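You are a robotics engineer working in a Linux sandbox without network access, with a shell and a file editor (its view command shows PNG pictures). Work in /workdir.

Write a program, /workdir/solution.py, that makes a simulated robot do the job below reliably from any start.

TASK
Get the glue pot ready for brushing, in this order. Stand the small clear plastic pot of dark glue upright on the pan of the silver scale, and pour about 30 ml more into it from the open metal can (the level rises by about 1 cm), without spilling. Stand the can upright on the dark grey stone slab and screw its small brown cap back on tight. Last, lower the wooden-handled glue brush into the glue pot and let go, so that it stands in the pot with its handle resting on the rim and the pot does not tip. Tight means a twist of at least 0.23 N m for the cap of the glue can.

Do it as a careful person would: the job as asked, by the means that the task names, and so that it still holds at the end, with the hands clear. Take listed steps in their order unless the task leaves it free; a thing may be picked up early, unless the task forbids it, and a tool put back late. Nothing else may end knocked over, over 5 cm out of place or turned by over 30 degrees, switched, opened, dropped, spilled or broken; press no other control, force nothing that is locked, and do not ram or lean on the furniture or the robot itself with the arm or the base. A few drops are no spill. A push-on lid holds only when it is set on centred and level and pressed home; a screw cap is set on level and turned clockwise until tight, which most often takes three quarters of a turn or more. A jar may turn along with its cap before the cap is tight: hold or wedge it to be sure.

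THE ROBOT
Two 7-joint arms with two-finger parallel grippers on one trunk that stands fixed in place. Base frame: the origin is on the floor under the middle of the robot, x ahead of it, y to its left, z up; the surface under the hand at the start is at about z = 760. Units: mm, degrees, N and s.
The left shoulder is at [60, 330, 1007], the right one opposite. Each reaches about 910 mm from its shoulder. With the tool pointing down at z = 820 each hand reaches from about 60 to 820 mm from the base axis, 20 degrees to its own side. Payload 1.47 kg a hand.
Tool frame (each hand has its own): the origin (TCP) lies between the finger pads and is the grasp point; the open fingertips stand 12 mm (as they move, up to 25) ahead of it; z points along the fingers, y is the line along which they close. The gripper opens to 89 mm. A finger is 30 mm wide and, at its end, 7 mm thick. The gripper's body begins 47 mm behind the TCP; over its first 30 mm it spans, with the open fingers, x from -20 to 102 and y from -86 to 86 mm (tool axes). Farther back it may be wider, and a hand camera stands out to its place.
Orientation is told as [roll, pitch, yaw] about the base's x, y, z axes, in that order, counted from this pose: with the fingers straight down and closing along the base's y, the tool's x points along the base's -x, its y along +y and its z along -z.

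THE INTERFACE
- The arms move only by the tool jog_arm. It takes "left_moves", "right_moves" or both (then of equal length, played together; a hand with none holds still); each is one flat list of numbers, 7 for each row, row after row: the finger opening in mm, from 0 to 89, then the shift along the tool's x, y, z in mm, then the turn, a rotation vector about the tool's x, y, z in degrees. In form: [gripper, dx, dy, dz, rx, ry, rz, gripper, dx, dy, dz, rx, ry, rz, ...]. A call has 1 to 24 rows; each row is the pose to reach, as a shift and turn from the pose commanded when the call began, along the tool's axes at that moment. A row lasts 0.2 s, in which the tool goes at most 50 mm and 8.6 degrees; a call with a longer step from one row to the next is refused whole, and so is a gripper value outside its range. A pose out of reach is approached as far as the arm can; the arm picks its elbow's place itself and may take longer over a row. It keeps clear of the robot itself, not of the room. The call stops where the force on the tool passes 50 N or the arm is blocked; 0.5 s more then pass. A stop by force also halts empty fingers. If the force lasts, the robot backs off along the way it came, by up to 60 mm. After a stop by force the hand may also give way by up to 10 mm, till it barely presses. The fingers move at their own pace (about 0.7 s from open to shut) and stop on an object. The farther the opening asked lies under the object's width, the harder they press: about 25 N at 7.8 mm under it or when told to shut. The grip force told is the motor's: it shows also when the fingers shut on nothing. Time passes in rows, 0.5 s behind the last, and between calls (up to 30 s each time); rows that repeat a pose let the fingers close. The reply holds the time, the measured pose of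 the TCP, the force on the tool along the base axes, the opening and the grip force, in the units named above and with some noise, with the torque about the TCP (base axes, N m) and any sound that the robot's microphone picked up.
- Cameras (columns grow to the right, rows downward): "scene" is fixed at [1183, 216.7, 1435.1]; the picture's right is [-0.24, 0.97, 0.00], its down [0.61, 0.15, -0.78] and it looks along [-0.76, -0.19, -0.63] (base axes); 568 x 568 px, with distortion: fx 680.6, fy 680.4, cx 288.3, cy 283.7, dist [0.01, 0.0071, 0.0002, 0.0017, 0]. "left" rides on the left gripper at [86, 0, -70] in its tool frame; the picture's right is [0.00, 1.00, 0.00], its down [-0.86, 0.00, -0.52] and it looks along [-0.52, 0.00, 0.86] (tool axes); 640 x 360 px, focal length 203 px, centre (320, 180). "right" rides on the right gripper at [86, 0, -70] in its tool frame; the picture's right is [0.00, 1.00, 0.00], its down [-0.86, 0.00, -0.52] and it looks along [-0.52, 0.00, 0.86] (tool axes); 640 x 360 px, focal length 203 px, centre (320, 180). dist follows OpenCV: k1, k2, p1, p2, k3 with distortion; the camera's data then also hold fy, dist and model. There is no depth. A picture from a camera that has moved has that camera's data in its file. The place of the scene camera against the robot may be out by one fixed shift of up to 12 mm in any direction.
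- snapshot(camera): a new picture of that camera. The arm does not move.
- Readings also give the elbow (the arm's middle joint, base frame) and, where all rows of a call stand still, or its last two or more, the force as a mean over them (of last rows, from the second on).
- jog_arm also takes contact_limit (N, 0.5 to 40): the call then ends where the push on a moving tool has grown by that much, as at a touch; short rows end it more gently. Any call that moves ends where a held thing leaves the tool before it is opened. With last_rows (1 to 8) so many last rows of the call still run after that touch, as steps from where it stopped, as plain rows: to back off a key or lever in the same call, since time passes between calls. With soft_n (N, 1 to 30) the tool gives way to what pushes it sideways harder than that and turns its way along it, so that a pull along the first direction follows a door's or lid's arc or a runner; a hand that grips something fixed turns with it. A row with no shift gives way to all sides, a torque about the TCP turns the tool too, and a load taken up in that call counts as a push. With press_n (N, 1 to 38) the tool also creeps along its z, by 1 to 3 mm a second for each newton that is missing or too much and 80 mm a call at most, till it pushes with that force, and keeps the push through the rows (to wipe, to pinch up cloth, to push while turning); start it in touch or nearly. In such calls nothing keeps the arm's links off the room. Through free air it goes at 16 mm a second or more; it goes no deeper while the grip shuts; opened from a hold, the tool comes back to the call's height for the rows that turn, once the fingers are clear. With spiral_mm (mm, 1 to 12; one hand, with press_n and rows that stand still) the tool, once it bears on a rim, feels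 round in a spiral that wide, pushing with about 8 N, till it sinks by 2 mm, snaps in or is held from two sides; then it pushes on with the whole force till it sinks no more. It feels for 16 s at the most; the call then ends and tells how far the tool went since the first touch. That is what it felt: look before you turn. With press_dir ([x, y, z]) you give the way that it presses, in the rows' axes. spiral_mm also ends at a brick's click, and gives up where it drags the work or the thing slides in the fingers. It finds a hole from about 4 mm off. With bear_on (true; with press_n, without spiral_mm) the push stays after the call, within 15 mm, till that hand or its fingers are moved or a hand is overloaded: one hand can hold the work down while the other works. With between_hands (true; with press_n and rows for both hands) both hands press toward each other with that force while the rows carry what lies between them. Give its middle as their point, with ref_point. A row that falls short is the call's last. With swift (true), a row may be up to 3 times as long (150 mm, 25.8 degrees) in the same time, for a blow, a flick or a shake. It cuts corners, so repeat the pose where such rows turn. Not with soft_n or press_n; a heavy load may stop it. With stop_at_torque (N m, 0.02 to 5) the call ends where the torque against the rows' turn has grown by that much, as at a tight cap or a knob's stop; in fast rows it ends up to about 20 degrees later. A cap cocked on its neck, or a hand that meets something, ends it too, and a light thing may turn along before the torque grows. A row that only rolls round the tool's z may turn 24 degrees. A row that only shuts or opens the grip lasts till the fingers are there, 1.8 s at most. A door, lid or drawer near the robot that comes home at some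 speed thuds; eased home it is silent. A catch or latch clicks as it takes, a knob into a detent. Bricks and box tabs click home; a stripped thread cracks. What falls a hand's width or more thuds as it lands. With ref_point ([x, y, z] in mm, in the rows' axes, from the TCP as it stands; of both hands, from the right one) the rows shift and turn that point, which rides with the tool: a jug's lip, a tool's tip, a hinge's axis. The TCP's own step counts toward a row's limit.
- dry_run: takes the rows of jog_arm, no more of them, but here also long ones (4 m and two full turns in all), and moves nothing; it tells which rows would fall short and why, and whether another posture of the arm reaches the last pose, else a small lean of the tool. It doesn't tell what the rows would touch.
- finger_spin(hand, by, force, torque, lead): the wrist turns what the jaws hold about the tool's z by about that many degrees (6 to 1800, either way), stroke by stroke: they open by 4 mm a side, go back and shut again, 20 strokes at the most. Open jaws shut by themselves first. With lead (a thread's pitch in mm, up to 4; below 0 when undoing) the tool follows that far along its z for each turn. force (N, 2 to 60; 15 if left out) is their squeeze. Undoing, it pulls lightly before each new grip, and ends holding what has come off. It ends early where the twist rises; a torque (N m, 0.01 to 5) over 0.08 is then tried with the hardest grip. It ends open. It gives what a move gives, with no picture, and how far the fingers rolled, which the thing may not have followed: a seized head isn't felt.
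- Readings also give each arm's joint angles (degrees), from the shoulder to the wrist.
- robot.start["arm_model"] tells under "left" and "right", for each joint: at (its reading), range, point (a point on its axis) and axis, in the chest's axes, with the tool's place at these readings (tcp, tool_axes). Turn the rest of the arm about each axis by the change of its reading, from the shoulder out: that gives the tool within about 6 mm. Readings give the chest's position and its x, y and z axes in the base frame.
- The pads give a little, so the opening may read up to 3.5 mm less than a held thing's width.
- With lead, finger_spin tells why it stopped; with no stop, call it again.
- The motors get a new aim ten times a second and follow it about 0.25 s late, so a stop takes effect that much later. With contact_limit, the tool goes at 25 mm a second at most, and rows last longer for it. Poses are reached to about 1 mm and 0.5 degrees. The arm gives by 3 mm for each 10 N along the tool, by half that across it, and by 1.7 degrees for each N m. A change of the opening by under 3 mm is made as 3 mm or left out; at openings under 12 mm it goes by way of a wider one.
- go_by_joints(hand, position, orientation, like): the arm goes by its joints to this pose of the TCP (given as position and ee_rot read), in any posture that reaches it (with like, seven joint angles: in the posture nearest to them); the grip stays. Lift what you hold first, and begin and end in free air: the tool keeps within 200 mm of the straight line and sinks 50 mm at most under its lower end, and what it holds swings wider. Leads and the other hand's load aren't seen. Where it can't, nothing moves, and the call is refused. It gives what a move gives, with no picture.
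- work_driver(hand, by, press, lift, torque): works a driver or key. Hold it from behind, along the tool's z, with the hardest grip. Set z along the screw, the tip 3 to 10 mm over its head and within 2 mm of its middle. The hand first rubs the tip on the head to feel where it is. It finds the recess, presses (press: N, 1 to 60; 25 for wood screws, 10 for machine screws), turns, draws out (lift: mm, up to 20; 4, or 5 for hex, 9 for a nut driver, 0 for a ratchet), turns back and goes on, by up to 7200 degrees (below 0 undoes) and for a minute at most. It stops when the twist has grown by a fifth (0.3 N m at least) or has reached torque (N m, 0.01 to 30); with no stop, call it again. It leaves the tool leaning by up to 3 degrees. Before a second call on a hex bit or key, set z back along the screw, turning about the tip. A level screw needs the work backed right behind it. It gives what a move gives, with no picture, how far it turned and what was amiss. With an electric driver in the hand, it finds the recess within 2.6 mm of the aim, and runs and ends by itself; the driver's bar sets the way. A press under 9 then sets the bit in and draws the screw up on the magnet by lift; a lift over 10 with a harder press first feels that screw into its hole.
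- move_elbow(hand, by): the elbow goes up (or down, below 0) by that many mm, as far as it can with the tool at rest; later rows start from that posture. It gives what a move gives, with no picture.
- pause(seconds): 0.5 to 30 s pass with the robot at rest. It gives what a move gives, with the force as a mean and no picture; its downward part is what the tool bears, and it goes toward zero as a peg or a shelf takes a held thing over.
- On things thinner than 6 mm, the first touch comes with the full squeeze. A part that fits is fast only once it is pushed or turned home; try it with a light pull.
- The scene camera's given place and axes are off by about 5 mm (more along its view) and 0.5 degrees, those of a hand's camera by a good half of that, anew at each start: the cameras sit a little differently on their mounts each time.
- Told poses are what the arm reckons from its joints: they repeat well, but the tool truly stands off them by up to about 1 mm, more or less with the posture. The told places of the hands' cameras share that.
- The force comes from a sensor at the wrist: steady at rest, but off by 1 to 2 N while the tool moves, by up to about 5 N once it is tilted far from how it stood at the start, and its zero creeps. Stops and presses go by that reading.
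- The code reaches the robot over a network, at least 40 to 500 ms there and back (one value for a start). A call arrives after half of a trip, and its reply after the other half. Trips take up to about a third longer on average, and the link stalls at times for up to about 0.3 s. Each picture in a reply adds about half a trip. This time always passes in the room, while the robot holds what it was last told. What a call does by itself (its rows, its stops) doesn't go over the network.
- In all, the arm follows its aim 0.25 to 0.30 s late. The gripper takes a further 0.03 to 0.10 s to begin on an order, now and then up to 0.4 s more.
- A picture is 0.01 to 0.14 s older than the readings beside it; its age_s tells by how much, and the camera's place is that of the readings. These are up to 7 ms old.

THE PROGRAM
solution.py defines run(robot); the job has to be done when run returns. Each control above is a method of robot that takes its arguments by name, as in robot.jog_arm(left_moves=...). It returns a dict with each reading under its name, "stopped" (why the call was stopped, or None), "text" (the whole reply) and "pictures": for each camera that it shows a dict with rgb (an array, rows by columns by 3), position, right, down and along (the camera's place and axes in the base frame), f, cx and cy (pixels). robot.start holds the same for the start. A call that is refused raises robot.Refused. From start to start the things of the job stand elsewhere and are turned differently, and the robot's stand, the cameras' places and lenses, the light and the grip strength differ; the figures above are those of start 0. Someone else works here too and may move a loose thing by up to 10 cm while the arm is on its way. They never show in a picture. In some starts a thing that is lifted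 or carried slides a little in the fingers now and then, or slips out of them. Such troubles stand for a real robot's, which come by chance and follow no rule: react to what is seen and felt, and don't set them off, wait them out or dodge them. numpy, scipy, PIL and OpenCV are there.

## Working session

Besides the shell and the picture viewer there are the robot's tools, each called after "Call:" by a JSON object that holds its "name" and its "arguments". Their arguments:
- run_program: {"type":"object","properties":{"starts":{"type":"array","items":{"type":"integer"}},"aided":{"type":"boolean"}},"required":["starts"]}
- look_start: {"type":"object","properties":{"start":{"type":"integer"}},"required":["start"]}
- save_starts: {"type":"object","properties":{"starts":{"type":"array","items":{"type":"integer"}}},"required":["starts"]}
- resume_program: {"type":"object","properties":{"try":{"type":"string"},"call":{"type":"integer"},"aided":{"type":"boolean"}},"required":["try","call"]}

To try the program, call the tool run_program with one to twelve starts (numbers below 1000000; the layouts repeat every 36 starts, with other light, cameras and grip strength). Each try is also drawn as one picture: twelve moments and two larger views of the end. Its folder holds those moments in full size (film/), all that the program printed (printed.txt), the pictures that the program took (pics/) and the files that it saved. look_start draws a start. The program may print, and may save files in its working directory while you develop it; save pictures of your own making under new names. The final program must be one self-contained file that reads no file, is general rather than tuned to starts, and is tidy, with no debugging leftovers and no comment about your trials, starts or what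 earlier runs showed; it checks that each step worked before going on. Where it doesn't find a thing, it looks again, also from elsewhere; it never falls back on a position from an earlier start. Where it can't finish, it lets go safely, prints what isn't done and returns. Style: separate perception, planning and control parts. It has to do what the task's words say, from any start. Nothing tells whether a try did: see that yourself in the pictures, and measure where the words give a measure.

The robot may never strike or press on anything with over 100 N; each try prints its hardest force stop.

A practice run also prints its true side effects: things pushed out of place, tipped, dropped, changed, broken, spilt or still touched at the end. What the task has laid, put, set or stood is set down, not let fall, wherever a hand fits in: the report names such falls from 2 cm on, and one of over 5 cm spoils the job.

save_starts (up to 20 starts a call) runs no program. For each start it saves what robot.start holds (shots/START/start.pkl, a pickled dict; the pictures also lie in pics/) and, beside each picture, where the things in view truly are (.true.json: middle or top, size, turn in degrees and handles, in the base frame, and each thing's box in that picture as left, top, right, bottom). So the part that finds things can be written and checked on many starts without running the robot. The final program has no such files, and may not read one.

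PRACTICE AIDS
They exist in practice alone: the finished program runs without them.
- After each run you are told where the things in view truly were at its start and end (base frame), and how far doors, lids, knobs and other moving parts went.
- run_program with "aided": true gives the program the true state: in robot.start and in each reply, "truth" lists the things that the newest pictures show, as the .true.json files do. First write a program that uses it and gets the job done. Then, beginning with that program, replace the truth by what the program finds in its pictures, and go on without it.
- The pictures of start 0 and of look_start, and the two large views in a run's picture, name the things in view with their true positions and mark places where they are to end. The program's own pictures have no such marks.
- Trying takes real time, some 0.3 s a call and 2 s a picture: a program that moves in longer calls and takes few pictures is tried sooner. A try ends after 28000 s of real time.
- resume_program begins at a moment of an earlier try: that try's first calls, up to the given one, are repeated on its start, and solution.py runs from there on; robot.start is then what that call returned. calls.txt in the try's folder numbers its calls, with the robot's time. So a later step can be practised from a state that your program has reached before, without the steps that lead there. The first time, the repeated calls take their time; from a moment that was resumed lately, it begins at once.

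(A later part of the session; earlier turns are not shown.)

View /workdir/runs/016_start15/film.png

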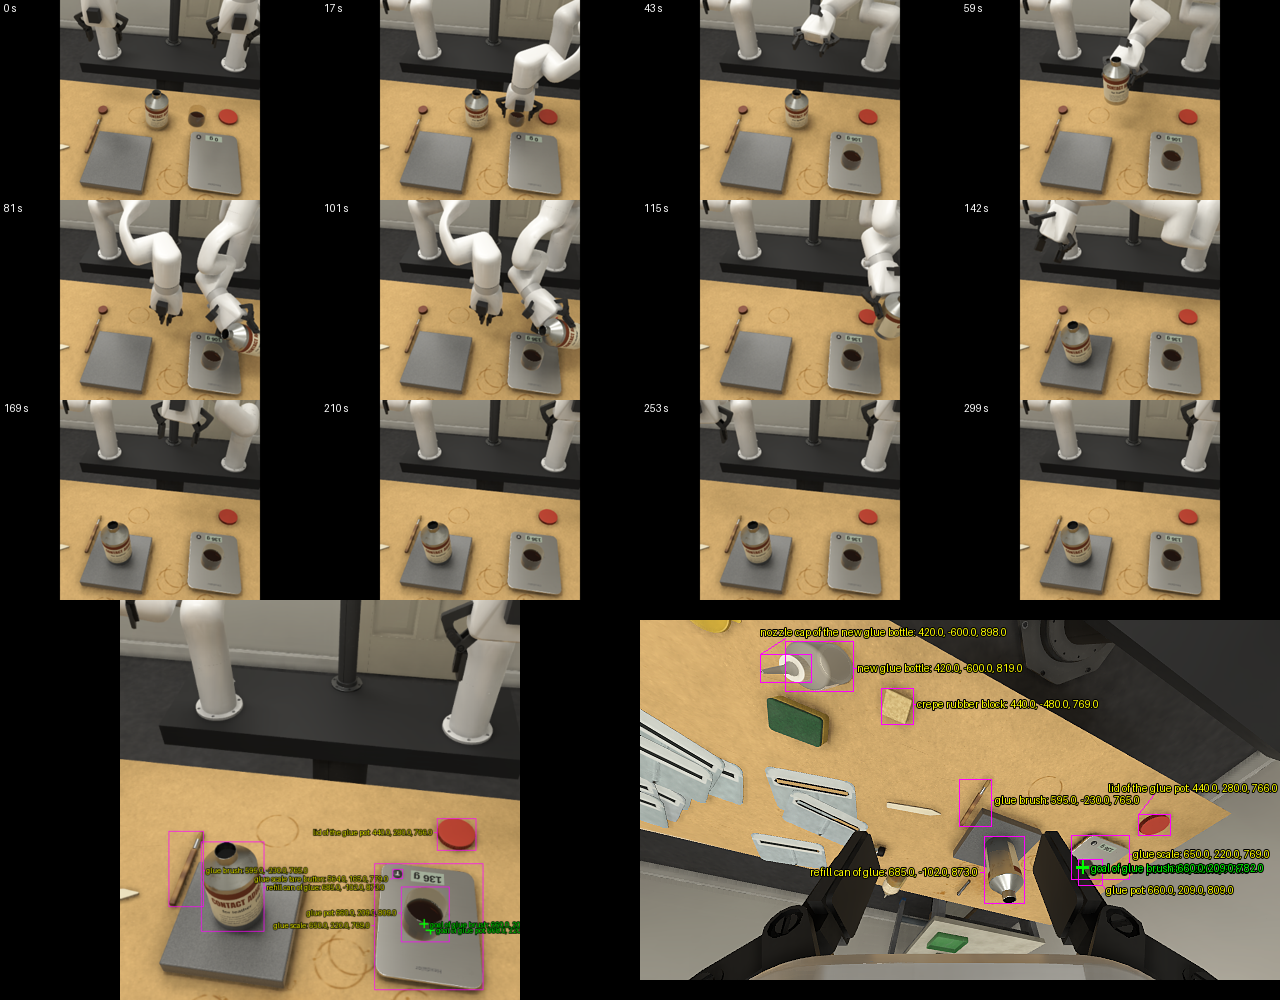

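```bash
cd /workdir; ls; wc -l src/*.py; cat src/p0_head.py; cat src/p1_perception.py
```

```text
dev
pics
runs
shots
solution.py
src
src_v015
start0
view
  109 src/p0_head.py
  377 src/p1_perception.py
  397 src/p2_planning.py
  533 src/p3_control.py
 1416 total
"""Gets the glue pot ready for brushing.

The pot goes on the scale and is topped up from the can, by the scale's display. The can goes on
the slab and is capped. The brush is stood in the pot. Units: mm, degrees, N, g and s.
"""
import itertools
import warnings
from collections import namedtuple
from dataclasses import dataclass
from functools import partial

import cv2
import numpy as np
from scipy.ndimage import map_coordinates
from scipy.spatial.transform import Rotation

# ======================================================================================
# Sizes and geometry
# ======================================================================================

TABLE = 760.0
POT_RADIUS, POT_HEIGHT = 34.0, 62.0
CAN_RADIUS, CAN_HEIGHT, NECK_RADIUS = 43.0, 166.0, 16.0
CAP_RADIUS, CAP_HEIGHT, CAP_SEAT = 18.5, 15.0, 154.0  # its seat is over the can's foot
BRUSH_LENGTH, BRUSH_RADIUS = 170.0, 5.5
BRUSH_TIP = np.array([-31.0, 0.0, BRUSH_RADIUS])  # from under the ferrule, x toward the handle
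SLAB_HALF, SLAB_TOP = (100.0, 100.0), TABLE + 30
SCALE_HALF, PAN_HALF, PAN_TOP = (110.0, 85.0), (70.0, 70.0), TABLE + 18
PAN_MIDDLE, DISPLAY_MIDDLE, TARE_BUTTON = (18, 0, 18), (-86, 0, 18.5), (-86, -55, 0)

UP = np.array([0.0, 0.0, 1.0])
FINGERS_DOWN = np.diag([-1.0, 1.0, -1.0])
CAMERA_IN_TOOL = np.array([86.0, 0.0, -70.0])

Pose = namedtuple("Pose", "place axes")
"""A place (..., 3) and a rotation matrix (..., 3, 3); leading dimensions list alternatives."""


def vector(*parts):
    return np.stack(np.broadcast_arrays(*parts), -1).astype(float)


def heading(azimuth):
    return vector(np.cos(np.radians(azimuth)), np.sin(np.radians(azimuth)), 0)


def azimuth_of(direction):
    return np.degrees(np.arctan2(direction[..., 1], direction[..., 0]))


def turn(axis, degrees):
    rotvec = np.asarray(axis, float) * np.radians(degrees)[..., None]
    return Rotation.from_rotvec(rotvec.reshape(-1, 3)).as_matrix().reshape(rotvec.shape + (3,))


def turn_between(axes, other):
    """The rotation vector, along the first axes, that turns them into the others."""
    return Rotation.from_matrix(inverse(axes) @ other).as_rotvec(degrees=True)


def inverse(axes):
    return np.swapaxes(axes, -1, -2)


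def rotate(axes, direction):
    return (axes @ np.asarray(direction, float)[..., None])[..., 0]


def point_of(pose, local):
    return pose.place + rotate(pose.axes, local)


def shifted(pose, by):
    return Pose(pose.place + by, pose.axes)


def tool_axes(azimuth, tilt, roll=0.0):
    """Fingers tilted from straight down toward an azimuth; at roll 0 the camera is on top."""
    return turn(UP, azimuth) @ turn([0, -1, 0], tilt) @ FINGERS_DOWN @ turn(UP, roll + 180.0)


def carrying(thing, in_tool):
    """The tool pose that brings a held thing, which sits at in_tool, to the pose thing."""
    axes = thing.axes @ inverse(in_tool.axes)
    return Pose(thing.place - rotate(axes, in_tool.place), axes)


def seen_from(tool, thing):
    return Pose(rotate(inverse(tool.axes), thing.place - tool.place),
                inverse(tool.axes) @ thing.axes)


def composed(tool, in_tool):
    return Pose(point_of(tool, in_tool.place), tool.axes @ in_tool.axes)


def spacing(a, b):
    """Level distance between two places."""
    return np.linalg.norm((a - b)[..., :2], axis=-1)


def grid(*ranges):
    return np.stack(np.meshgrid(*ranges, indexing="ij"), -1).reshape(-1, len(ranges))


def ramp(value, zero, one):
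    return np.clip((value - zero) / (one - zero), 0, 1)


# ======================================================================================
# Perception
# ======================================================================================

Part = namedtuple("Part", "cue points normals low high depth")
"""A convex upright prism of one colour cue; depth is how far in from its outline that holds."""
Sighting = namedtuple("Sighting", "pose score")


@dataclass(eq=False)
class Thing:
    """How a thing looks and how it is searched for. Its origin is the middle of its foot."""

    name: str
    parts: list
    step: float
    turns: tuple = (0,)
    least: float = 0.4  # the lowest score that counts as seen
    rod: bool = False


def disc(cue, radius, low, high, middle=(0, 0)):
    normals = heading(np.arange(0, 360, 15.0))[:, :2]
    return Part(cue, radius * normals + middle, normals, low, high, 0.45 * radius)


def block(cue, half, low, high, middle=(0, 0)):
    points, normals = [], []
    for axis, side in itertools.product((0, 1), (-1, 1)):
        count = 8 if half[1 - axis] >= 0.7 * half[axis] else 2
        for along in np.linspace(-0.8, 0.8, count + 2)[1:-1] * (1.0 if count == 2 else 1.25):
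            points.append(np.roll([side, along], axis) * half + middle)
            normals.append(np.roll([side, 0], axis))
    return Part(cue, np.array(points), np.array(normals), low, high, min(0.8 * min(half), 16))


def rod_end(cue, at, outward):
    normals = np.tile([outward, 0.0], (3, 1))
    return Part(cue, vector(at, [-2, 0, 2]), normals, BRUSH_RADIUS, BRUSH_RADIUS, 12)


POT = Thing("glue pot", [disc("glue", 32, 2, 23)], 6)
CAN = Thing("can", [disc("black", 15, CAN_HEIGHT, CAN_HEIGHT)], 4)
CAP = Thing("cap", [disc("brown", CAP_RADIUS, 0, CAP_HEIGHT)], 5)
CAPPED_CAN = Thing("capped can", [disc("brown", CAP_RADIUS, CAP_SEAT, CAP_SEAT + CAP_HEIGHT)], 5)
SLAB = Thing("slab", [block("stone", (99, 99), 22, 27)], 12, tuple(range(0, 90, 9)), 0.35)
SCALE = Thing("scale", [block("silver", SCALE_HALF, 15, 18)], 12, tuple(range(0, 180, 9)), 0.35)
BUTTON = Thing("tare button", [disc("dim", 11, 19, 19)], 3)
BRUSH = Thing("brush", [block("grey", (12, 4.5), BRUSH_RADIUS, BRUSH_RADIUS),
                        block("wood", (63.5, 6), BRUSH_RADIUS, BRUSH_RADIUS, (75.5, 0))],
              4, tuple(range(0, 360, 4)), 0.25, rod=True)
HANDLE = Thing("brush handle", [block("wood", (42, 6), BRUSH_RADIUS, BRUSH_RADIUS, (97, 0))],
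               4, least=0.25, rod=True)
HELD_BRUSH = Thing("brush", [rod_end("wood", 139, 1), rod_end("brown", 12, -1)], 4, least=0.1, rod=True)


class View:
    """A picture with its camera, and maps of colour cues taken relative to the table top."""

    def __init__(self, picture, tool=None, gap=None, mount=CAMERA_IN_TOOL):
        self.picture, self.tool, self.gap = picture, tool, gap
        self.place = np.array(picture["position"]) if tool is None else point_of(tool, mount)
        self.axes = np.array([picture["right"], picture["down"], picture["along"]], float)
        self.rgb = picture["rgb"].astype(np.float32) + 2
        self.cues = self._cues()
        if tool is not None:
            hidden = self._own_hand()
            for cue in self.cues.values():
                cue[hidden] = np.nan

    def _cues(self):
        red, green, blue = np.moveaxis(self.rgb, -1, 0)
        tan = (red > 1.08 * green) & (red < 1.7 * green) & (green > 1.2 * blue) & (green > 60)
        table = np.median(self.rgb[tan], 0) if tan.sum() > 500 else np.float32([225, 175, 105])
        red, light, blue = np.moveaxis(np.log(self.rgb / table), -1, 0)
        cool = blue - red
        redness = red - light + 0.33 * cool  # nil for the table, for grey and for any blend of them
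        grey, not_scarlet = ramp(cool, 0.15, 0.45), ramp(redness, 0.46, 0.38)
        return {
            "glue": ramp(light, -0.25, -0.85) * ramp(cool, 0.55, 0.35) * not_scarlet,
            "black": ramp(light, -0.9, -1.7) * ramp(redness, 0.25, 0.15),
            "brown": ramp(redness, 0.025, 0.12) * not_scarlet,
            "stone": grey * ramp(light, 0.05, -0.15),
            "silver": grey * ramp(light, -0.65, -0.3),
            "grey": grey,
            "dim": ramp(light, -0.2, -0.8),
            "wood": ramp(3 * redness - light, 0.0, 0.8) * (1 - grey),
        }

    def _own_hand(self):
        """Mask of the pixels that the camera's own gripper may cover."""
        mask = np.zeros(self.rgb.shape[:2], np.uint8)
        mask[332:] = 1
        half, share = self.gap / 2, self.gap / 89
        tip = 25 - 12 * share ** 3
        finger = grid([-16, 16], [half, half + 9], [tip - 44, tip])
        link = np.vstack([grid([-19, 19], [half + 2, half + 21], [tip - 42]),
                          grid([-19, 19], [0.6 * half, 54 + 34 * share], [-58])])
        for corners, side in itertools.product((finger, link), (-1, 1)):
            outline = self.project(point_of(self.tool, corners * [1, side, 1]))
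            cv2.fillConvexPoly(mask, cv2.convexHull(np.int32(np.round(outline))), 1)
        return cv2.dilate(mask, np.ones((3, 3), np.uint8)) > 0

    def project(self, points):
        picture = self.picture
        x, y, depth = np.moveaxis((points - self.place) @ self.axes.T, -1, 0)
        x, y = (np.where(depth > 5, part / np.maximum(depth, 5), 5.0) for part in (x, y))
        if picture.get("dist") is not None:
            k1, k2, p1, p2, k3 = picture["dist"]
            r2 = np.minimum(x * x + y * y, 1.0)
            gain = 1 + r2 * (k1 + r2 * (k2 + r2 * k3))
            x, y = (x * gain + 2 * p1 * x * y + p2 * (r2 + 2 * x * x),
                    y * gain + 2 * p2 * x * y + p1 * (r2 + 2 * y * y))
        return vector(picture["f"] * x + picture["cx"] - 0.5,
                      (picture.get("fy") or picture["f"]) * y + picture["cy"] - 0.5)

    def sample(self, image, points):
        """Values of an image of this view at points in space; NaN outside it."""
        column, row = np.moveaxis(self.project(points), -1, 0)
        return map_coordinates(image, [row, column], order=1, cval=np.nan)

    def pixel_size(self, place):
        return np.linalg.norm(place - self.place) / self.picture["f"]


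def refine(score_of, start, span, rounds):
    """Climbs a score on shrinking grids; score_of takes rows of parameters and the grid's scale."""
    best = np.array(start, float)
    steps = grid(*[np.linspace(-1, 1, 7) if width else [0.0] for width in span])
    for scale in 0.55 ** np.arange(rounds):
        trials = best + steps * span * scale
        scores = score_of(trials, scale)
        best = trials[scores >= scores.max() - 1e-3].mean(0)
    return best


def camera_offset(views):
    """How far a hand's camera sits from its told place, in tool axes, by its open fingers."""
    def edge_contrast(view, offsets):
        half, light = view.gap / 2, np.log(view.rgb.mean(-1))
        edges = [((-15, half, -21), (-15, half, 7), (-1, -1, 0)),
                 ((-11, half, 11.5), (10, half, 11.5), (0, -1, 1)),
                 ((15, half + 2.5, 11), (15, half + 6, 11), (1, 0, 1)),
                 ((15, half + 7, -3), (15, half + 7, 7), (1, 1, 0)),
                 ((15, half + 8, -21), (15, half + 8, -9), (1, 1, 0))]
        total = 0.0
        for (start, end, outward), side in itertools.product(edges, (-1, 1)):
            points = np.linspace(start, end, 8) + np.multiply.outer([-1, -0.4, 0.4, 1], outward)[:, None]
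            values = view.sample(light, point_of(view.tool, points * [1, side, 1])
                                 - (offsets @ view.tool.axes.T)[:, None, None])
            total += np.clip(values[:, 2:].mean(1) - values[:, :2].mean(1), -1, 2).mean(1)
        return total

    def score_of(offsets, _=None):
        return sum(edge_contrast(view, offsets) for view in views)

    coarse = grid(*[np.arange(-7, 7.1, 1.4)] * 3)
    return refine(score_of, coarse[score_of(coarse).argmax()], [1.5] * 3, 4)


def contrast(view, part, poses, reach):
    """For each pose: how much stronger the part's cue is inside its outline than outside."""
    eye = rotate(inverse(poses.axes), view.place - poses.place)
    facing = ((eye[:, None, :2] - part.points) * part.normals).sum(-1) > 0
    reach = min(max(reach, 2.2 * view.pixel_size(poses.place.mean(0))), part.depth)
    rings = part.points + reach * np.multiply.outer([-1, -0.4, 0.4, 1], part.normals)
    local = vector(rings[..., 0], rings[..., 1], np.where(facing, part.low, part.high)[:, None])
    points = poses.place[:, None, None] + local @ inverse(poses.axes)[:, None]
    values = view.sample(view.cues[part.cue], points)
    step = values[:, :2].mean(1) - values[:, 2:].mean(1)
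    return np.nansum(step, 1) / np.maximum((~np.isnan(step)).sum(1), 0.6 * len(part.points))


def rolled_toward(view, poses):
    """Poses of a round rod, rolled about its length until its top faces the camera."""
    middle, along = point_of(poses, BRUSH_RADIUS * UP), poses.axes[..., 0]
    side = np.cross(view.place - middle, along)
    side /= np.linalg.norm(side, axis=-1, keepdims=True)
    top = np.cross(along, side)
    return Pose(middle - BRUSH_RADIUS * top, np.stack([along, side, top], -1))


def match(views, thing, poses, reach):
    """How well a thing at each pose agrees with each view, from 0 to 1."""
    shown = [rolled_toward(view, poses) if thing.rod else poses for view in views]
    scores = np.array([[contrast(view, part, as_shown, reach) for part in thing.parts]
                       for view, as_shown in zip(views, shown)])
    return (scores.mean(1) + scores.min(1)) / 2


def standing(parameters, level):
    x, y, yaw = np.moveaxis(np.asarray(parameters, float), -1, 0)
    return Pose(vector(x, y, level), turn(UP, yaw))


def find_standing(views, thing, level, near=None, within=None):
    """The best sighting of a thing that stands on a level, near a place or anywhere in reach."""
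    if near is None:
        places = grid(np.arange(290, 960, thing.step), np.arange(-470, 470, thing.step))
    else:
        places = near[:2] + grid(*[np.arange(-within, within + 1, thing.step)] * 2)
    first = thing.parts[0]
    reaches = np.abs((first.points * first.normals).sum(1))
    probes = heading(np.arange(0, 360, 45.0)) * [[[0.6 * reaches.min()]], [[1.5 * reaches.max()]]]
    probes = vector(*places.T, level + first.high)[:, None, None] + probes
    values = np.sort(np.nan_to_num([view.sample(view.cues[first.cue], probes) for view in views]))
    promise = values[:, :, 0].mean(-1) - (values[:, :, 1].mean(-1) + values[:, :, 1, -2]) / 2
    likely = places[np.argsort(-np.maximum(promise, 0).sum(0))[:120]]
    trials = np.array([(*place, yaw) for place in likely for yaw in thing.turns])

    def score_of(rows, scale):
        return match(views, thing, standing(rows, level), 1.6 * thing.step * scale).mean(0)

    spin = thing.turns[1] if len(thing.turns) > 1 else 0
    best = refine(score_of, trials[score_of(trials, 1).argmax()], [thing.step, thing.step, spin], 6)
    scores = match(views, thing, standing(best[None], level), 1.6 * thing.step)[:, 0]
    return Sighting(standing(best, level), np.sort(scores)[-2:].mean())


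def facing_display(views, scale):
    """Of a scale's two possible poses, the one that has the tare button in its place."""
    poses = [scale, Pose(scale.place, scale.axes @ turn(UP, 180))]
    scores = [find_standing(views, BUTTON, TABLE, point_of(pose, TARE_BUTTON), 9).score for pose in poses]
    return poses[int(np.argmax(scores))]


def find_held(view, thing, grasped, freedom):
    """Where a thing sits in the tool; freedom bounds its shift along x, y, z and its turn about y."""
    def in_tool(rows):
        pivot = turn([0, 1, 0], rows[..., 3])
        return Pose(rotate(pivot, grasped.place + rows[..., :3]), pivot @ grasped.axes)

    def score_of(rows, scale):
        scores = match([view], thing, composed(view.tool, in_tool(rows)), 1.6 * thing.step * scale)[0]
        return scores - 0.002 * np.abs(rows[:, 3])

    trials = grid(*(np.arange(low, high + 1, 4.0) for low, high in freedom))
    span = [4 if high > low else 0 for low, high in freedom]
    best = refine(score_of, trials[score_of(trials, 1).argmax()], span, 6)
    return Sighting(in_tool(best), score_of(best[None], 1)[0])


def find_leaning(views, pot):
    """The best sighting of the brush as it leans in the pot."""
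    azimuth, lean, inset = grid(np.arange(0, 360, 3.0), np.arange(31, 48, 2.0), [18, 22, 26, 30]).T
    axes = turn(UP, azimuth) @ turn([0, 1, 0], lean - 90)
    tips = pot.place + 6 * UP - inset[:, None] * heading(azimuth)
    poses = Pose(tips - rotate(axes, BRUSH_TIP), axes)
    scores = np.sort(match(views, HANDLE, poses, 1.6 * HANDLE.step), axis=0)[-2:].mean(0)
    best = scores.argmax()
    return Sighting(Pose(poses.place[best], poses.axes[best]), scores[best])


FONT = """
..+####+... ....+++.... ..++###+... ..++###+... .....+##+.. .########+.
.+######+.. ..+####.... .+#######+. .+#######.. ....+###+.. .###++#+#+.
.###..+##.. .+#####.... .###..+##+. +##+..+##+. ...++###+.. .##+.......
+##+...##+. .++.+##.... +##+...###. ++++...##+. ...++###+.. .##+.......
+##....##+. ....+##.... .......##+. .......##+. ..+#+++#+.. .##+.++....
+##....##+. ....+##.... ......+##+. ......+#+.. .+#++++#+.. +#######+..
+##....###. ....+##.... .....+##+.. ...+####... .+#+..+#+.. +########+.
+##....###. ....+##.... ....+###... ...++###+.. +++...+#+.. +##+...###.
+##....##+. ....+##.... ...+##+.... ......+##+. +++..+##+.. .......+##.
+##....##+. ....+##.... ..+##+..... .......+##. ##########+ .......+##+
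+##+...##+. ....+##.... .+##+...... +#+....+##. +#########+ .++....+##.
.###..+##.. ....+##+... +###+.++++. +##+..+##+. ......##+.. +##+..+##+.
.+######+.. .+########+ +#########. .+#######+. ......##+.. .########..
..+####+... .+########+ +#########. ..+####+... ......##+.. ..+####+...

...+####... ##########. ..+++##++.. ..+#####+.. ...........
..#######.. +#########. .+#######+. .+#######+. ...........
.+##+.+##+. ......+##+. .+##...###. .##+..+###. ...........
.##+...++.. ......+##.. .##+...+##. +##+...+##. ..+++++.+++
+##........ .....+##+.. .##+...+##. +##+...+##. .+#####+##+
+##+++++... .....##+... ..##+.+##+. +##+...+##+ .###..+###+
+########.. ....+##.... ..+#####+.. +###+.+###+ +##+...+##+
+###..+##+. ....##+.... ..##++###+. .+########+ +##+...+##+
+##+...+##. ...+##+.... .##+...+##. ..+###++##+ +##....+##+
+##....+##. ...###..... .##+...+##+ .......+##. +##....+##+
+##+...+##. ..+###..... .##+...+##+ .+++...+##. +##+...+##+
.###..+##+. ..+##+..... .###...+##. .###++###+. .###+.+###+
.+#######.. ..+##...... .+###++##+. .+######+.. .+########+
..+####++.. ..###...... ..+#####+.. ..++##++... ..+##+..##+
........... ........... ........... ........... .......+##+
........... ........... ........... ........... .##+...+##.
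........... ........... ........... ........... .+###+###+.
........... ........... ........... ........... ..+####++..
"""


def glyph_images():
    """The display's signs 0 to 9 and g, at two pixels a millimetre."""
    images = []
    for rows in FONT.strip().split("\n\n"):
        for glyph in zip(*(row.split() for row in rows.splitlines())):
            ink = np.float32([[".+#".index(mark) / 2 for mark in row] for row in glyph])
            ink = np.pad(ink, ((1, 19 - len(ink)), (0, 0)))
            images.append(cv2.GaussianBlur(cv2.resize(ink, None, fx=2, fy=2), (0, 0), 0.7))
    return images


def read_display(view, scale):
    """The grams that the scale shows, or None where they can't be read."""
    across, down = np.meshgrid(np.arange(-52, 52, 0.5), np.arange(-30, 30, 0.5))
    points = point_of(scale, DISPLAY_MIDDLE + vector(-down, -across, 0))
    image = np.nan_to_num(view.sample(view.rgb[..., 1], points))
    paper = cv2.morphologyEx(cv2.GaussianBlur(image, (0, 0), 1), cv2.MORPH_CLOSE, np.ones((15, 15)))
    ink = np.clip(1 - image / (paper + 1), 0, 1).astype(np.float32)
    fits = np.array([cv2.dilate(cv2.matchTemplate(ink, glyph, cv2.TM_CCOEFF_NORMED), np.ones((3, 3)))
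                     for glyph in glyph_images()])
    digit, unit = fits[:10].max(0), fits[10]
    total = unit[:, 78:] + digit[:, 44:-34] + digit[:, 22:-56]
    row, column = np.unravel_index(total.argmax(), total.shape)
    cells = fits[:10, row][:, [column, column + 22, column + 44]]
    inked = [ink[row + 2:row + 30, left + 2:left + 20].mean() for left in (column, column + 44)]
    if inked[0] < 0.25 * inked[1]:
        cells = cells[:, 1:]
    if cells.max(0).min() < 0.7:
        return None
    return int("".join(str(figure) for figure in cells.argmax(0)))


Obstacle = namedtuple("Obstacle", "pose half radius top")
"""An upright box with rounded corners, from the floor to its top."""


def rests_within(place, pose, half, margin=0.0):
    local = rotate(inverse(pose.axes), place - pose.place)
    return bool(np.all(np.abs(local[:2]) <= np.array(half) - margin))


class Bench(dict):
    """The pose at which each thing was last seen."""

    PLATFORMS = {SCALE: (SCALE_HALF, PAN_TOP), SLAB: (SLAB_HALF, SLAB_TOP)}
    BULK = {  # top of its middle, half sides, radius of its corners
        POT: ((0, 0, POT_HEIGHT), (0, 0), POT_RADIUS),
        CAN: ((0, 0, CAP_SEAT + CAP_HEIGHT), (0, 0), CAN_RADIUS),
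        SCALE: ((0, 0, PAN_TOP - TABLE), SCALE_HALF, 0),
        SLAB: ((0, 0, SLAB_TOP - TABLE), SLAB_HALF, 0),
        BRUSH: ((BRUSH_TIP[0] + BRUSH_LENGTH / 2, 0, 2 * BRUSH_RADIUS), (BRUSH_LENGTH / 2 - 8, 0), 4),
    }

    @property
    def pan(self):
        return Pose(point_of(self[SCALE], PAN_MIDDLE), self[SCALE].axes)

    @property
    def pot_on_pan(self):
        return rests_within(self[POT].place, self.pan, PAN_HALF, POT_RADIUS)

    @property
    def can_on_slab(self):
        return rests_within(self[CAN].place, self[SLAB], SLAB_HALF, CAN_RADIUS - 4)

    def level_at(self, place):
        tops = [top for platform, (half, top) in self.PLATFORMS.items()
                if rests_within(place, self[platform], half)]
        return max(tops, default=TABLE)

    def search(self, views, thing):
        """The best sighting of a thing on the table or, if it is a loose one, on scale or slab."""
        sighting = find_standing(views, thing, TABLE)
        if thing is SCALE:
            return Sighting(facing_display(views, sighting.pose), sighting.score)
        if thing is SLAB:
            return sighting
        sightings = [sighting] + [find_standing(views, thing, top, self[platform].place, 120)
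                                  for platform, (_, top) in self.PLATFORMS.items()]
        supported = [each for each in sightings if self.level_at(each.pose.place) == each.pose.place[2]]
        return max(supported, key=lambda each: each.score, default=Sighting(sighting.pose, 0.0))

    def obstacles(self, *without):
        tops = {thing: point_of(pose, self.BULK[thing][0]) for thing, pose in self.items()
                if thing in self.BULK and thing not in without}
        return [Obstacle(Pose(top, self[thing].axes), *self.BULK[thing][1:], top[2])
                for thing, top in tops.items()]
```

```bash
cd /workdir; cat src/p2_planning.py
```

```text
# ======================================================================================
# Planning
# ======================================================================================

FREE_HEIGHT = TABLE + 290  # a tool up here is over everything on the table
WRIST_BEHIND_TCP, WRIST_REACH = 247.0, 660.0
TRIALS = 1500
RANDOM = np.random.default_rng(0)

LOOKOUTS = {  # a free hand rests at its first one
    "left": [Pose(vector(480, 250, 1160), tool_axes(0, 8, 180)),
             Pose(vector(500, 60, 1150), tool_axes(-15, 15, 180)),
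             Pose(vector(370, 100, 1120), tool_axes(0, -5, 180))],
    "right": [Pose(vector(390, -370, 1140), tool_axes(25, 5, 180)),
              Pose(vector(520, -260, 1130), tool_axes(10, 12, 180)),
              Pose(vector(370, -200, 1120), tool_axes(0, -5, 180))],
}
ASIDE = Pose(vector(380, 420, 1140), tool_axes(0, 8, 180))  # leaves the pot to the right hand
OPEN, NARROW = 89.0, 14.0


def grasp(offset, tilt, roll=0.0):
    """How a thing sits in a tool that has taken it at an offset from its origin."""
    return seen_from(Pose(vector(*offset), tool_axes(0, tilt, roll)), Pose(np.zeros(3), np.eye(3)))


Hold = namedtuple("Hold", "in_tool opening width stand_offs freedom")
"""A way to hold a thing. The stand-offs, each back and up, lead to it; freedom is for find_held."""

POT_HOLD = Hold(grasp((0, 0, 38), 0, 180), OPEN, 67.5, [(0, 150), (0, 70), (0, 50)],
                [(0, 0), (0, 0), (-4, 32), (0, 0)])
CAN_HOLD = Hold(grasp((-5, 0, 80), 75), OPEN, 84.5, [(90, 70), (50, 22), (50, 0)],
                [(-64, 8), (-1, -1), (-12, 24), (-24, 24)])
CAN_BRACE = Hold(grasp((-7, 0, 55), 82), OPEN, 84.5, [(110, 110), (60, 55), (60, 0)], None)
CAP_HOLD = Hold(grasp((-4.5, 0, 30.5), 42), 55.0, 36.5, [(0, 110), (0, 45), (0, 25)], None)
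BRUSH_HOLD = Hold(grasp((78, 0, 26.5), 0), 40.0, 11.5, [(0, 130), (0, 55), (0, 25)],
                  [(-24, 24), (0, 0), (0, 0), (-40, 40)])
STROKE, THREAD_PITCH = 50.0, 3.0  # one stroke turns the cap this far
BRUSH_LEAN = 39.0  # at which the handle just meets the rim

Reach = namedtuple("Reach", "arm joints other_arm")
"""An arm, how it stands, and the balls that cover the other one."""
Route = namedtuple("Route", "pick way postures room")
"""The chosen alternative: its index, by name its poses and the joints at them, its least room."""
Pour = namedtuple("Pour", "azimuth postures")
"""Where the fingers point while pouring, and the postures that the arm goes through."""


class Setback(Exception):
    """A step went wrong in a way that another go may put right."""


class Arm:
    """The kinematics and bulk of one arm, for many postures at a time."""

    def __init__(self, model, chest):
        self.zero = np.array(model["at"])
        self.low, self.high = np.array(model["range"]).T
        self.points = point_of(chest, model["point"])
        self.shoulder = self.points[0]
        axes = rotate(chest.axes, model["axis"])
        self.axes = axes / np.linalg.norm(axes, axis=1, keepdims=True)
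        self.crosses = np.array([np.cross(np.eye(3), axis) for axis in self.axes])
        tool = Rotation.from_matrix(np.transpose(model["tool_axes"])).as_matrix()
        self.tool = composed(chest, Pose(np.array(model["tcp"]), tool))

    def bearing(self, place):
        return azimuth_of(place - self.shoulder)

    def raised(self, pose, height=FREE_HEIGHT):
        """A tool pose lifted to free air, and drawn in as far as the arm's length asks."""
        place = vector(pose.place[..., 0], pose.place[..., 1], np.maximum(pose.place[..., 2], height))
        wrist = place - WRIST_BEHIND_TCP * pose.axes[..., 2] - self.shoulder
        excess = spacing(wrist, 0) - np.sqrt(np.maximum(WRIST_REACH ** 2 - wrist[..., 2] ** 2, 0))
        return Pose(place - heading(azimuth_of(wrist)) * np.maximum(excess, 0)[..., None], pose.axes)

    def forward(self, joints):
        """The tool's poses, and each joint's point and axis."""
        angles = np.radians(joints - self.zero).T[..., None, None]
        axes, shift = np.broadcast_to(np.eye(3), (len(joints), 3, 3)), 0.0
        points, directions = [], []
        for point, axis, cross, angle in zip(self.points, self.axes, self.crosses, angles):
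            points.append(axes @ point + shift)
            directions.append(axes @ axis)
            axes = axes @ (np.eye(3) + np.sin(angle) * cross + (1 - np.cos(angle)) * (cross @ cross))
            shift = points[-1] - axes @ point
        return composed(Pose(shift, axes), self.tool), np.stack(points, 1), np.stack(directions, 1)

    def solve(self, goal, joints, rounds):
        """Joints that reach the goal poses with least motion, and by how much they miss."""
        for remaining in range(rounds, -1, -1):
            tool, points, directions = self.forward(joints)
            twist = Rotation.from_matrix(goal.axes @ inverse(tool.axes)).as_rotvec()
            error = np.hstack([goal.place - tool.place, 200 * twist])
            if not remaining:
                return joints, np.linalg.norm(error, axis=1)
            rates = np.dstack([np.cross(directions, tool.place[:, None] - points), 200 * directions])
            damped = inverse(rates) @ rates + 100 * np.eye(6)
            change = np.degrees(rates @ np.linalg.solve(damped, error[..., None]))[..., 0]
            change *= np.minimum(1, 25 / (np.abs(change).max(1, keepdims=True) + 1e-9))
            joints = np.clip(joints + change, self.low, self.high)

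    def balls(self, joints, gap):
        """Centres and radii of balls that cover the hand and the forearm; the elbow comes last."""
        half, share = gap / 2, gap / 89
        pairs = [(x, half + 4, 18 - 12 * share ** 3, 7) for x in (-8, 8)]
        pairs += [(0, half + 9, -25, 16), (0, 42 + 34 * share, -45 - 25 * share ** 2, 13),
                  (0, 27, -72, 27), (0, 20, -105, 33)]
        hand = np.array([(x, side * y, z, radius) for x, y, z, radius in pairs for side in (-1, 1)]
                        + [(-42, 0, -102, 23), (93, 0, -87, 21), (0, 0, -140, 46), (0, 0, -185, 45)])
        tool, points, directions = self.forward(joints)
        elbow, wrist = points[:, 3], points[:, 4]
        forearm = directions[:, 4] * ((elbow - wrist) * directions[:, 4]).sum(1, keepdims=True)
        links = [wrist + side * 35 * directions[:, 5] for side in (-1, 1)]
        links += [wrist + part * forearm for part in (0.25, 0.5, 0.75)] + [elbow]
        centres = np.hstack([tool.place[:, None] + hand[:, :3] @ inverse(tool.axes), np.stack(links, 1)])
        return centres, np.r_[hand[:, 3], 48, 48, 52, 52, 52, 85]


def beside(points, obstacle):
    """Level distance from an obstacle's side; below 0 within it."""
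    out = np.abs((points - obstacle.pose.place) @ obstacle.pose.axes[:, :2]) - obstacle.half
    return np.linalg.norm(np.maximum(out, 0), axis=-1) + np.minimum(out.max(-1), 0) - obstacle.radius


def roominess(centres, radii, obstacles, other_arm):
    """How much room each posture leaves; the slim parts of the hand need less than the links."""
    bulky = radii >= 45
    room = np.where(bulky, centres[..., 2] - TABLE, np.inf)
    for obstacle in obstacles:
        aside, above = beside(centres, obstacle), centres[..., 2] - obstacle.top
        outside = np.hypot(np.maximum(aside, 0), np.maximum(above, 0))
        room = np.minimum(room, outside + np.minimum(np.maximum(aside, above), 0))
    others, other_radii = other_arm
    apart = (centres ** 2).sum(-1)[..., None] + (others ** 2).sum(-1) - 2 * centres @ others.T
    room = np.minimum(room, (np.sqrt(np.abs(apart)) - other_radii).min(-1) - 20) - radii
    return np.where(bulky, room, 10 + 2 * room).min(-1)


def best_route(reach, way, obstacles, cost=0.0, gap=OPEN, regroup=True):
    """Picks, among alternative ways, the one that the arm can follow with most room to spare.

    With regroup the arm goes to the first pose by its joints, in any posture; else it jogs there.
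    """
    arm = reach.arm
    way = {name: Pose(np.broadcast_to(place, (TRIALS, 3)), np.broadcast_to(axes, (TRIALS, 3, 3)))
           for name, (place, axes) in way.items()}

    def ease(postures):
        centres, radii = arm.balls(postures, gap)
        margin = np.minimum(postures - arm.low, arm.high - postures).min(1)
        sagging = np.maximum(arm.shoulder[2] + 15 - centres[:, -1, 2], 0)
        room = roominess(centres, radii, obstacles, reach.other_arm)
        return np.minimum(np.minimum(room, 2 * margin), 50) - sagging

    def by_joints(goal, postures):
        blend = RANDOM.uniform(0, 1.5, (TRIALS, 1)).clip(0, 1)
        seeds = postures + blend * (0.9 * RANDOM.uniform(arm.low, arm.high, (TRIALS, 7)) - postures)
        reached, miss = arm.solve(goal, seeds, 30)
        eases = [ease(postures + share * (reached - postures)) for share in np.linspace(0.2, 1, 7)]
        travel = np.abs(reached - postures).max(1)
        return reached, np.min(eases, 0) - 0.03 * travel - 100 * np.maximum(miss - 1, 0)

    def by_jogging(goal, postures):
        begin = arm.forward(postures)[0]
        shift = goal.place - begin.place
        twist = turn_between(begin.axes, goal.axes)
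        lengths = np.maximum(np.linalg.norm(shift, axis=1) / 45, np.linalg.norm(twist, axis=1) / 10)
        steps, eases = int(np.median(lengths)) + 1, []
        for share in np.arange(1, steps + 1) / steps:
            before = postures
            postures, miss = arm.solve(Pose(begin.place + share * shift, begin.axes @ turn(twist, share)), before, 3)
            jerk = np.maximum(np.abs(postures - before).max(1) - 12, 0)
            eases.append(ease(postures) - 2 * jerk - 100 * np.maximum(miss - 1, 0))
        return postures, np.min(eases, 0)

    alive, postures, trail = np.arange(TRIALS), np.tile(reach.joints, (TRIALS, 1)), {}
    worst, total = np.full(TRIALS, np.inf), np.zeros(TRIALS)
    for legs, (name, goal) in enumerate(way.items(), 1):
        travel = by_joints if regroup and legs == 1 else by_jogging
        postures, eased = travel(Pose(goal.place[alive], goal.axes[alive]), postures)
        trail[name] = dict(zip(alive, postures))
        worst[alive], total[alive] = np.minimum(worst[alive], eased), total[alive] + eased
        keep = np.argsort((cost - worst - total / legs)[alive])[:max(3 * len(alive) // 4, 300)]
        alive, postures = alive[keep], postures[keep]
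    pick = alive[0]
    if worst[pick] < -10:
        raise Setback("no way for the arm with room enough")
    return Route(pick, {name: Pose(pose.place[pick], pose.axes[pick]) for name, pose in way.items()},
                 {name: trail[name][pick] for name in way}, worst[pick])


def spread(low, high):
    return RANDOM.uniform(low, high, TRIALS)


def upright(place, azimuth):
    return Pose(place, turn(UP, azimuth))


def backed(tool, by, up=0.0):
    """A tool pose drawn back level, against the way its fingers point, and lifted."""
    return shifted(tool, up * UP - by * heading(azimuth_of(tool.axes[..., 2])))


def viewpoints(target, azimuth, elevation, distance, swivel):
    """Tool poses, camera toward the arm's side, that show a target from a direction."""
    toward = -(heading(azimuth) * np.cos(np.radians(elevation))[:, None]
               + UP * np.sin(np.radians(elevation))[:, None])
    facing = azimuth + 180 + swivel
    ahead = np.degrees(np.arctan2((toward * heading(facing)).sum(1), -toward[:, 2]))
    axes = tool_axes(facing, ahead - 20, 180)
    return Pose(target - toward * distance[:, None] - axes @ CAMERA_IN_TOOL, axes)


def withdrawn(tool):
    return shifted(tool, -70 * tool.axes[..., 2])


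def taking_way(arm, thing, hold):
    """From free air by two places to look from, and one to go straight in from, to the grasp."""
    take = carrying(thing, hold.in_tool)
    far, near, poised = (backed(take, *stand_off) for stand_off in hold.stand_offs)
    return {"enter": arm.raised(far), "far": far, "near": near, "poised": poised, "take": take}


def leaving_way(arm, tool):
    return {"clear": withdrawn(tool), "leave": arm.raised(withdrawn(tool))}


def plan_rest(reach, bench, lookout):
    return best_route(reach, {"enter": lookout}, bench.obstacles())


def plan_pot(reach, bench):
    """From above; then a carry just as high as what lies in the way asks."""
    pot, spot = bench[POT].place, point_of(bench.pan, [-10, -10, 0])
    taking, setting = spread(-40, 130), spread(-20, 60)
    path = np.linspace(pot, spot, 30)
    height = 16 + max(obstacle.top for obstacle in bench.obstacles(POT)
                      if beside(path, obstacle).min() < POT_RADIUS + 18)
    way = taking_way(reach.arm, upright(pot, taking), POT_HOLD)
    put = carrying(upright(spot, setting), POT_HOLD.in_tool)
    way |= {"lift": shifted(way["take"], (height - pot[2]) * UP),
            "over": shifted(put, (height - spot[2]) * UP), "put": put}
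    return best_route(reach, way | leaving_way(reach.arm, put), bench.obstacles(POT),
                      0.1 * np.abs(taking) + 0.1 * np.abs(setting))


def pouring(pot, azimuth, tilt):
    """The can's pose, tipped to the right of an azimuth, with its lip over the pot."""
    height = np.interp(tilt, [0, 30, 45, 60, 75, 90, 110], [160, 140, 112, 84, 58, 36, 30])
    aside = np.interp(tilt, [0, 30, 45, 60], [90, 45, 22, 10])
    lip = pot + (POT_HEIGHT + height) * UP + aside * heading(azimuth + 90)
    axes = turn(heading(azimuth), tilt) @ turn(UP, azimuth)
    return Pose(lip - rotate(axes, [0, -NECK_RADIUS, CAN_HEIGHT]), axes)


def overhead(can):
    """The can's pose at the height at which it passes over the pot."""
    return Pose(vector(can.place[..., 0], can.place[..., 1], PAN_TOP + POT_HEIGHT + 60), can.axes)


def can_spot(bench, left, right):
    """The place on the slab nearest to its middle that both arms reach with ease."""
    room = SLAB_HALF[0] - CAN_RADIUS - 10
    offsets = grid(np.linspace(-room, room, 25), np.linspace(-room, room, 25), [SLAB_TOP - TABLE])
    places = point_of(bench[SLAB], offsets)
    stretch = (np.maximum(spacing(places, left.shoulder) - 760, 0) ** 2
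               + np.maximum(spacing(places, right.shoulder) - 785, 0) ** 2)
    return places[np.argmin(stretch + 0.05 * spacing(offsets, 0) ** 2)]


def setting_way(arm, spot, in_tool):
    can = upright(spot, arm.bearing(spot) + spread(-10, 40))
    put = carrying(can, in_tool)
    return {"over": carrying(overhead(can), in_tool), "put": put} | leaving_way(arm, put)


def plan_can(reach, bench, spot):
    """From the side, in a posture that lasts through pouring and setting down."""
    can = upright(bench[CAN].place, reach.arm.bearing(bench[CAN].place) + spread(-15, 40))
    azimuth = spread(-15, 25)
    tipping = [pouring(bench[POT].place, azimuth, tilt) for tilt in (0, 45, 80, 110, 45, 0)]
    by_pot = dict(enumerate([overhead(tipping[0]), *tipping, overhead(tipping[0])]))
    way = taking_way(reach.arm, can, CAN_HOLD)
    way |= {name: carrying(pose, CAN_HOLD.in_tool) for name, pose in ({"lift": overhead(can)} | by_pot).items()}
    way |= setting_way(reach.arm, spot, CAN_HOLD.in_tool)
    route = best_route(reach, way, bench.obstacles(CAN), 0.3 * np.abs(azimuth))
    return route, Pour(azimuth[route.pick], [route.postures[name] for name in by_pot])


def plan_setting(reach, bench, spot, in_tool):
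    return best_route(reach, setting_way(reach.arm, spot, in_tool), bench.obstacles(CAN), regroup=False)


def plan_reading(reach, bench):
    """A view of the display from the right, under the pouring hand."""
    side = azimuth_of(bench[SCALE].axes[:, 0]) + spread(-125, -95)
    distance, swivel = spread(235, 290), spread(-75, -10)
    look = viewpoints(point_of(bench[SCALE], DISPLAY_MIDDLE), side, spread(38, 47), distance, swivel)
    way = {"enter": reach.arm.raised(backed(look, 40)), "look": look}
    return best_route(reach, way, bench.obstacles(CAN), 0.1 * distance, gap=NARROW)


def plan_cap(reach, bench, loose):
    """Fingers at a slant, so that the camera looks straight down on cap and mouth.

    A loose cap is fetched first. Either way the route goes on through the strokes on the can.
    """
    arm, seat = reach.arm, bench[CAN].place + CAP_SEAT * UP
    cap = upright(seat, arm.bearing(seat) + STROKE / 2 + spread(-15, 15))
    begin = carrying(cap, CAP_HOLD.in_tool)
    end = carrying(Pose(seat, cap.axes @ turn(UP, -STROKE)), CAP_HOLD.in_tool)
    if loose:
        place, hover = bench[CAP].place, backed(begin, 50, 42)
        way = taking_way(arm, upright(place, arm.bearing(place) + spread(-25, 35)), CAP_HOLD)
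        way |= {"lift": arm.raised(way["take"], hover.place[:, 2]),
                "aside": shifted(hover, 170 * heading(arm.bearing(seat) + 110) + 20 * UP), "hover": hover}
    else:
        way = taking_way(arm, cap, CAP_HOLD)
    way |= {"begin": begin, "end": end, "again": begin, "last": end} | leaving_way(arm, end)
    return best_route(reach, way, bench.obstacles(CAN), gap=CAP_HOLD.opening)


def plan_brace(reach, bench):
    """The other hand's hold low on the can."""
    can = upright(bench[CAN].place, reach.arm.bearing(bench[CAN].place) + spread(-15, 40))
    return best_route(reach, taking_way(reach.arm, can, CAN_BRACE), bench.obstacles(CAN))


def brush_pose(tip, facing, tilt, roll):
    """The brush with its tip at a place, as a tool with that azimuth, tilt and roll would hold it."""
    axes = tool_axes(facing, tilt, roll) @ BRUSH_HOLD.in_tool.axes
    return Pose(tip - rotate(axes, BRUSH_TIP), axes)


def dipping_way(arm, pot, in_tool):
    """The brush goes in leaning, till its tip is at the far wall and its handle at the rim."""
    facing, tilt = arm.bearing(pot) + spread(-25, 25), spread(65, 90)
    roll = np.degrees(np.arccos(np.cos(np.radians(BRUSH_LEAN)) / np.sin(np.radians(tilt))))
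    roll *= RANDOM.choice([-1, 1], TRIALS)
    leaning = heading(azimuth_of(tool_axes(facing, tilt, roll)[..., 0]))
    tips = {"above": pot + 115 * UP, "rim": pot + 78 * UP, "put": pot + 8 * UP - 22 * leaning}
    way = {name: carrying(brush_pose(tip, facing, tilt, roll), in_tool) for name, tip in tips.items()}
    return way | leaving_way(arm, way["put"])


def plan_brush(reach, bench):
    """From above; then the brush is brought near the pot, high over the can."""
    arm, pot = reach.arm, bench[POT].place
    way = taking_way(arm, bench[BRUSH], BRUSH_HOLD)
    facing = arm.bearing(pot) + spread(-15, 15)
    nearby = brush_pose(pot + (CAN_HEIGHT + 45) * UP - 100 * heading(facing), facing, 60, 0)
    way |= {"lift": arm.raised(way["take"]), "nearby": carrying(nearby, BRUSH_HOLD.in_tool)}
    way |= dipping_way(arm, pot, BRUSH_HOLD.in_tool)
    return best_route(reach, way, bench.obstacles(BRUSH), gap=BRUSH_HOLD.opening)


def plan_dip(reach, bench, in_tool):
    way = dipping_way(reach.arm, bench[POT].place, in_tool)
    return best_route(reach, way, bench.obstacles(BRUSH), gap=BRUSH_HOLD.opening, regroup=False)


class Dosing:
    """Chooses short pours, each from what the one before it gave."""

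    EMPTY_CAN = 240.0
    FLOW = 0.6  # grams in one row, for each degree of tilt past the brink
    DRAIN = 17.0  # grams that move the brink by one degree
    RAMP_ROWS = 1.5

    def __init__(self, can_weight):
        self.brink = self.brink_for(can_weight / 0.00981 - self.EMPTY_CAN) - 4
        self.flowing = False

    @staticmethod
    def brink_for(millilitres):
        """The tilt at which that much glue reaches the can's lip."""
        x, y, z = grid(np.arange(-42, 43, 3.0), np.arange(-42, 43, 3.0), np.arange(2.5, CAN_HEIGHT, 3)).T
        inside = np.hypot(x, y) < np.interp(z, [122, 150], [41.5, 15])
        tilts = np.radians(np.arange(110.0, 30.0, -1))
        heights = np.outer(np.cos(tilts), z[inside] - CAN_HEIGHT) - np.outer(np.sin(tilts), x[inside] - 15)
        return np.interp(millilitres, 0.027 * (heights < 0).sum(1), np.degrees(tilts))

    def next_pour(self, missing):
        """The tilt to go to and the number of rows to stay there."""
        portion = missing if self.flowing and missing < 14 else min(0.6 * missing, 16)
        head = np.clip(portion / (self.FLOW * (4 + self.RAMP_ROWS)), 1.8, 3.5)
        rows = np.clip(round(portion / (self.FLOW * head) - self.RAMP_ROWS), 1, 6 if self.flowing else 4)
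        return self.brink + head, int(rows)

    def note(self, tilt, rows, gained):
        self.brink = tilt - gained / (self.FLOW * (rows + self.RAMP_ROWS)) + gained / self.DRAIN
        self.flowing |= gained > 1
```

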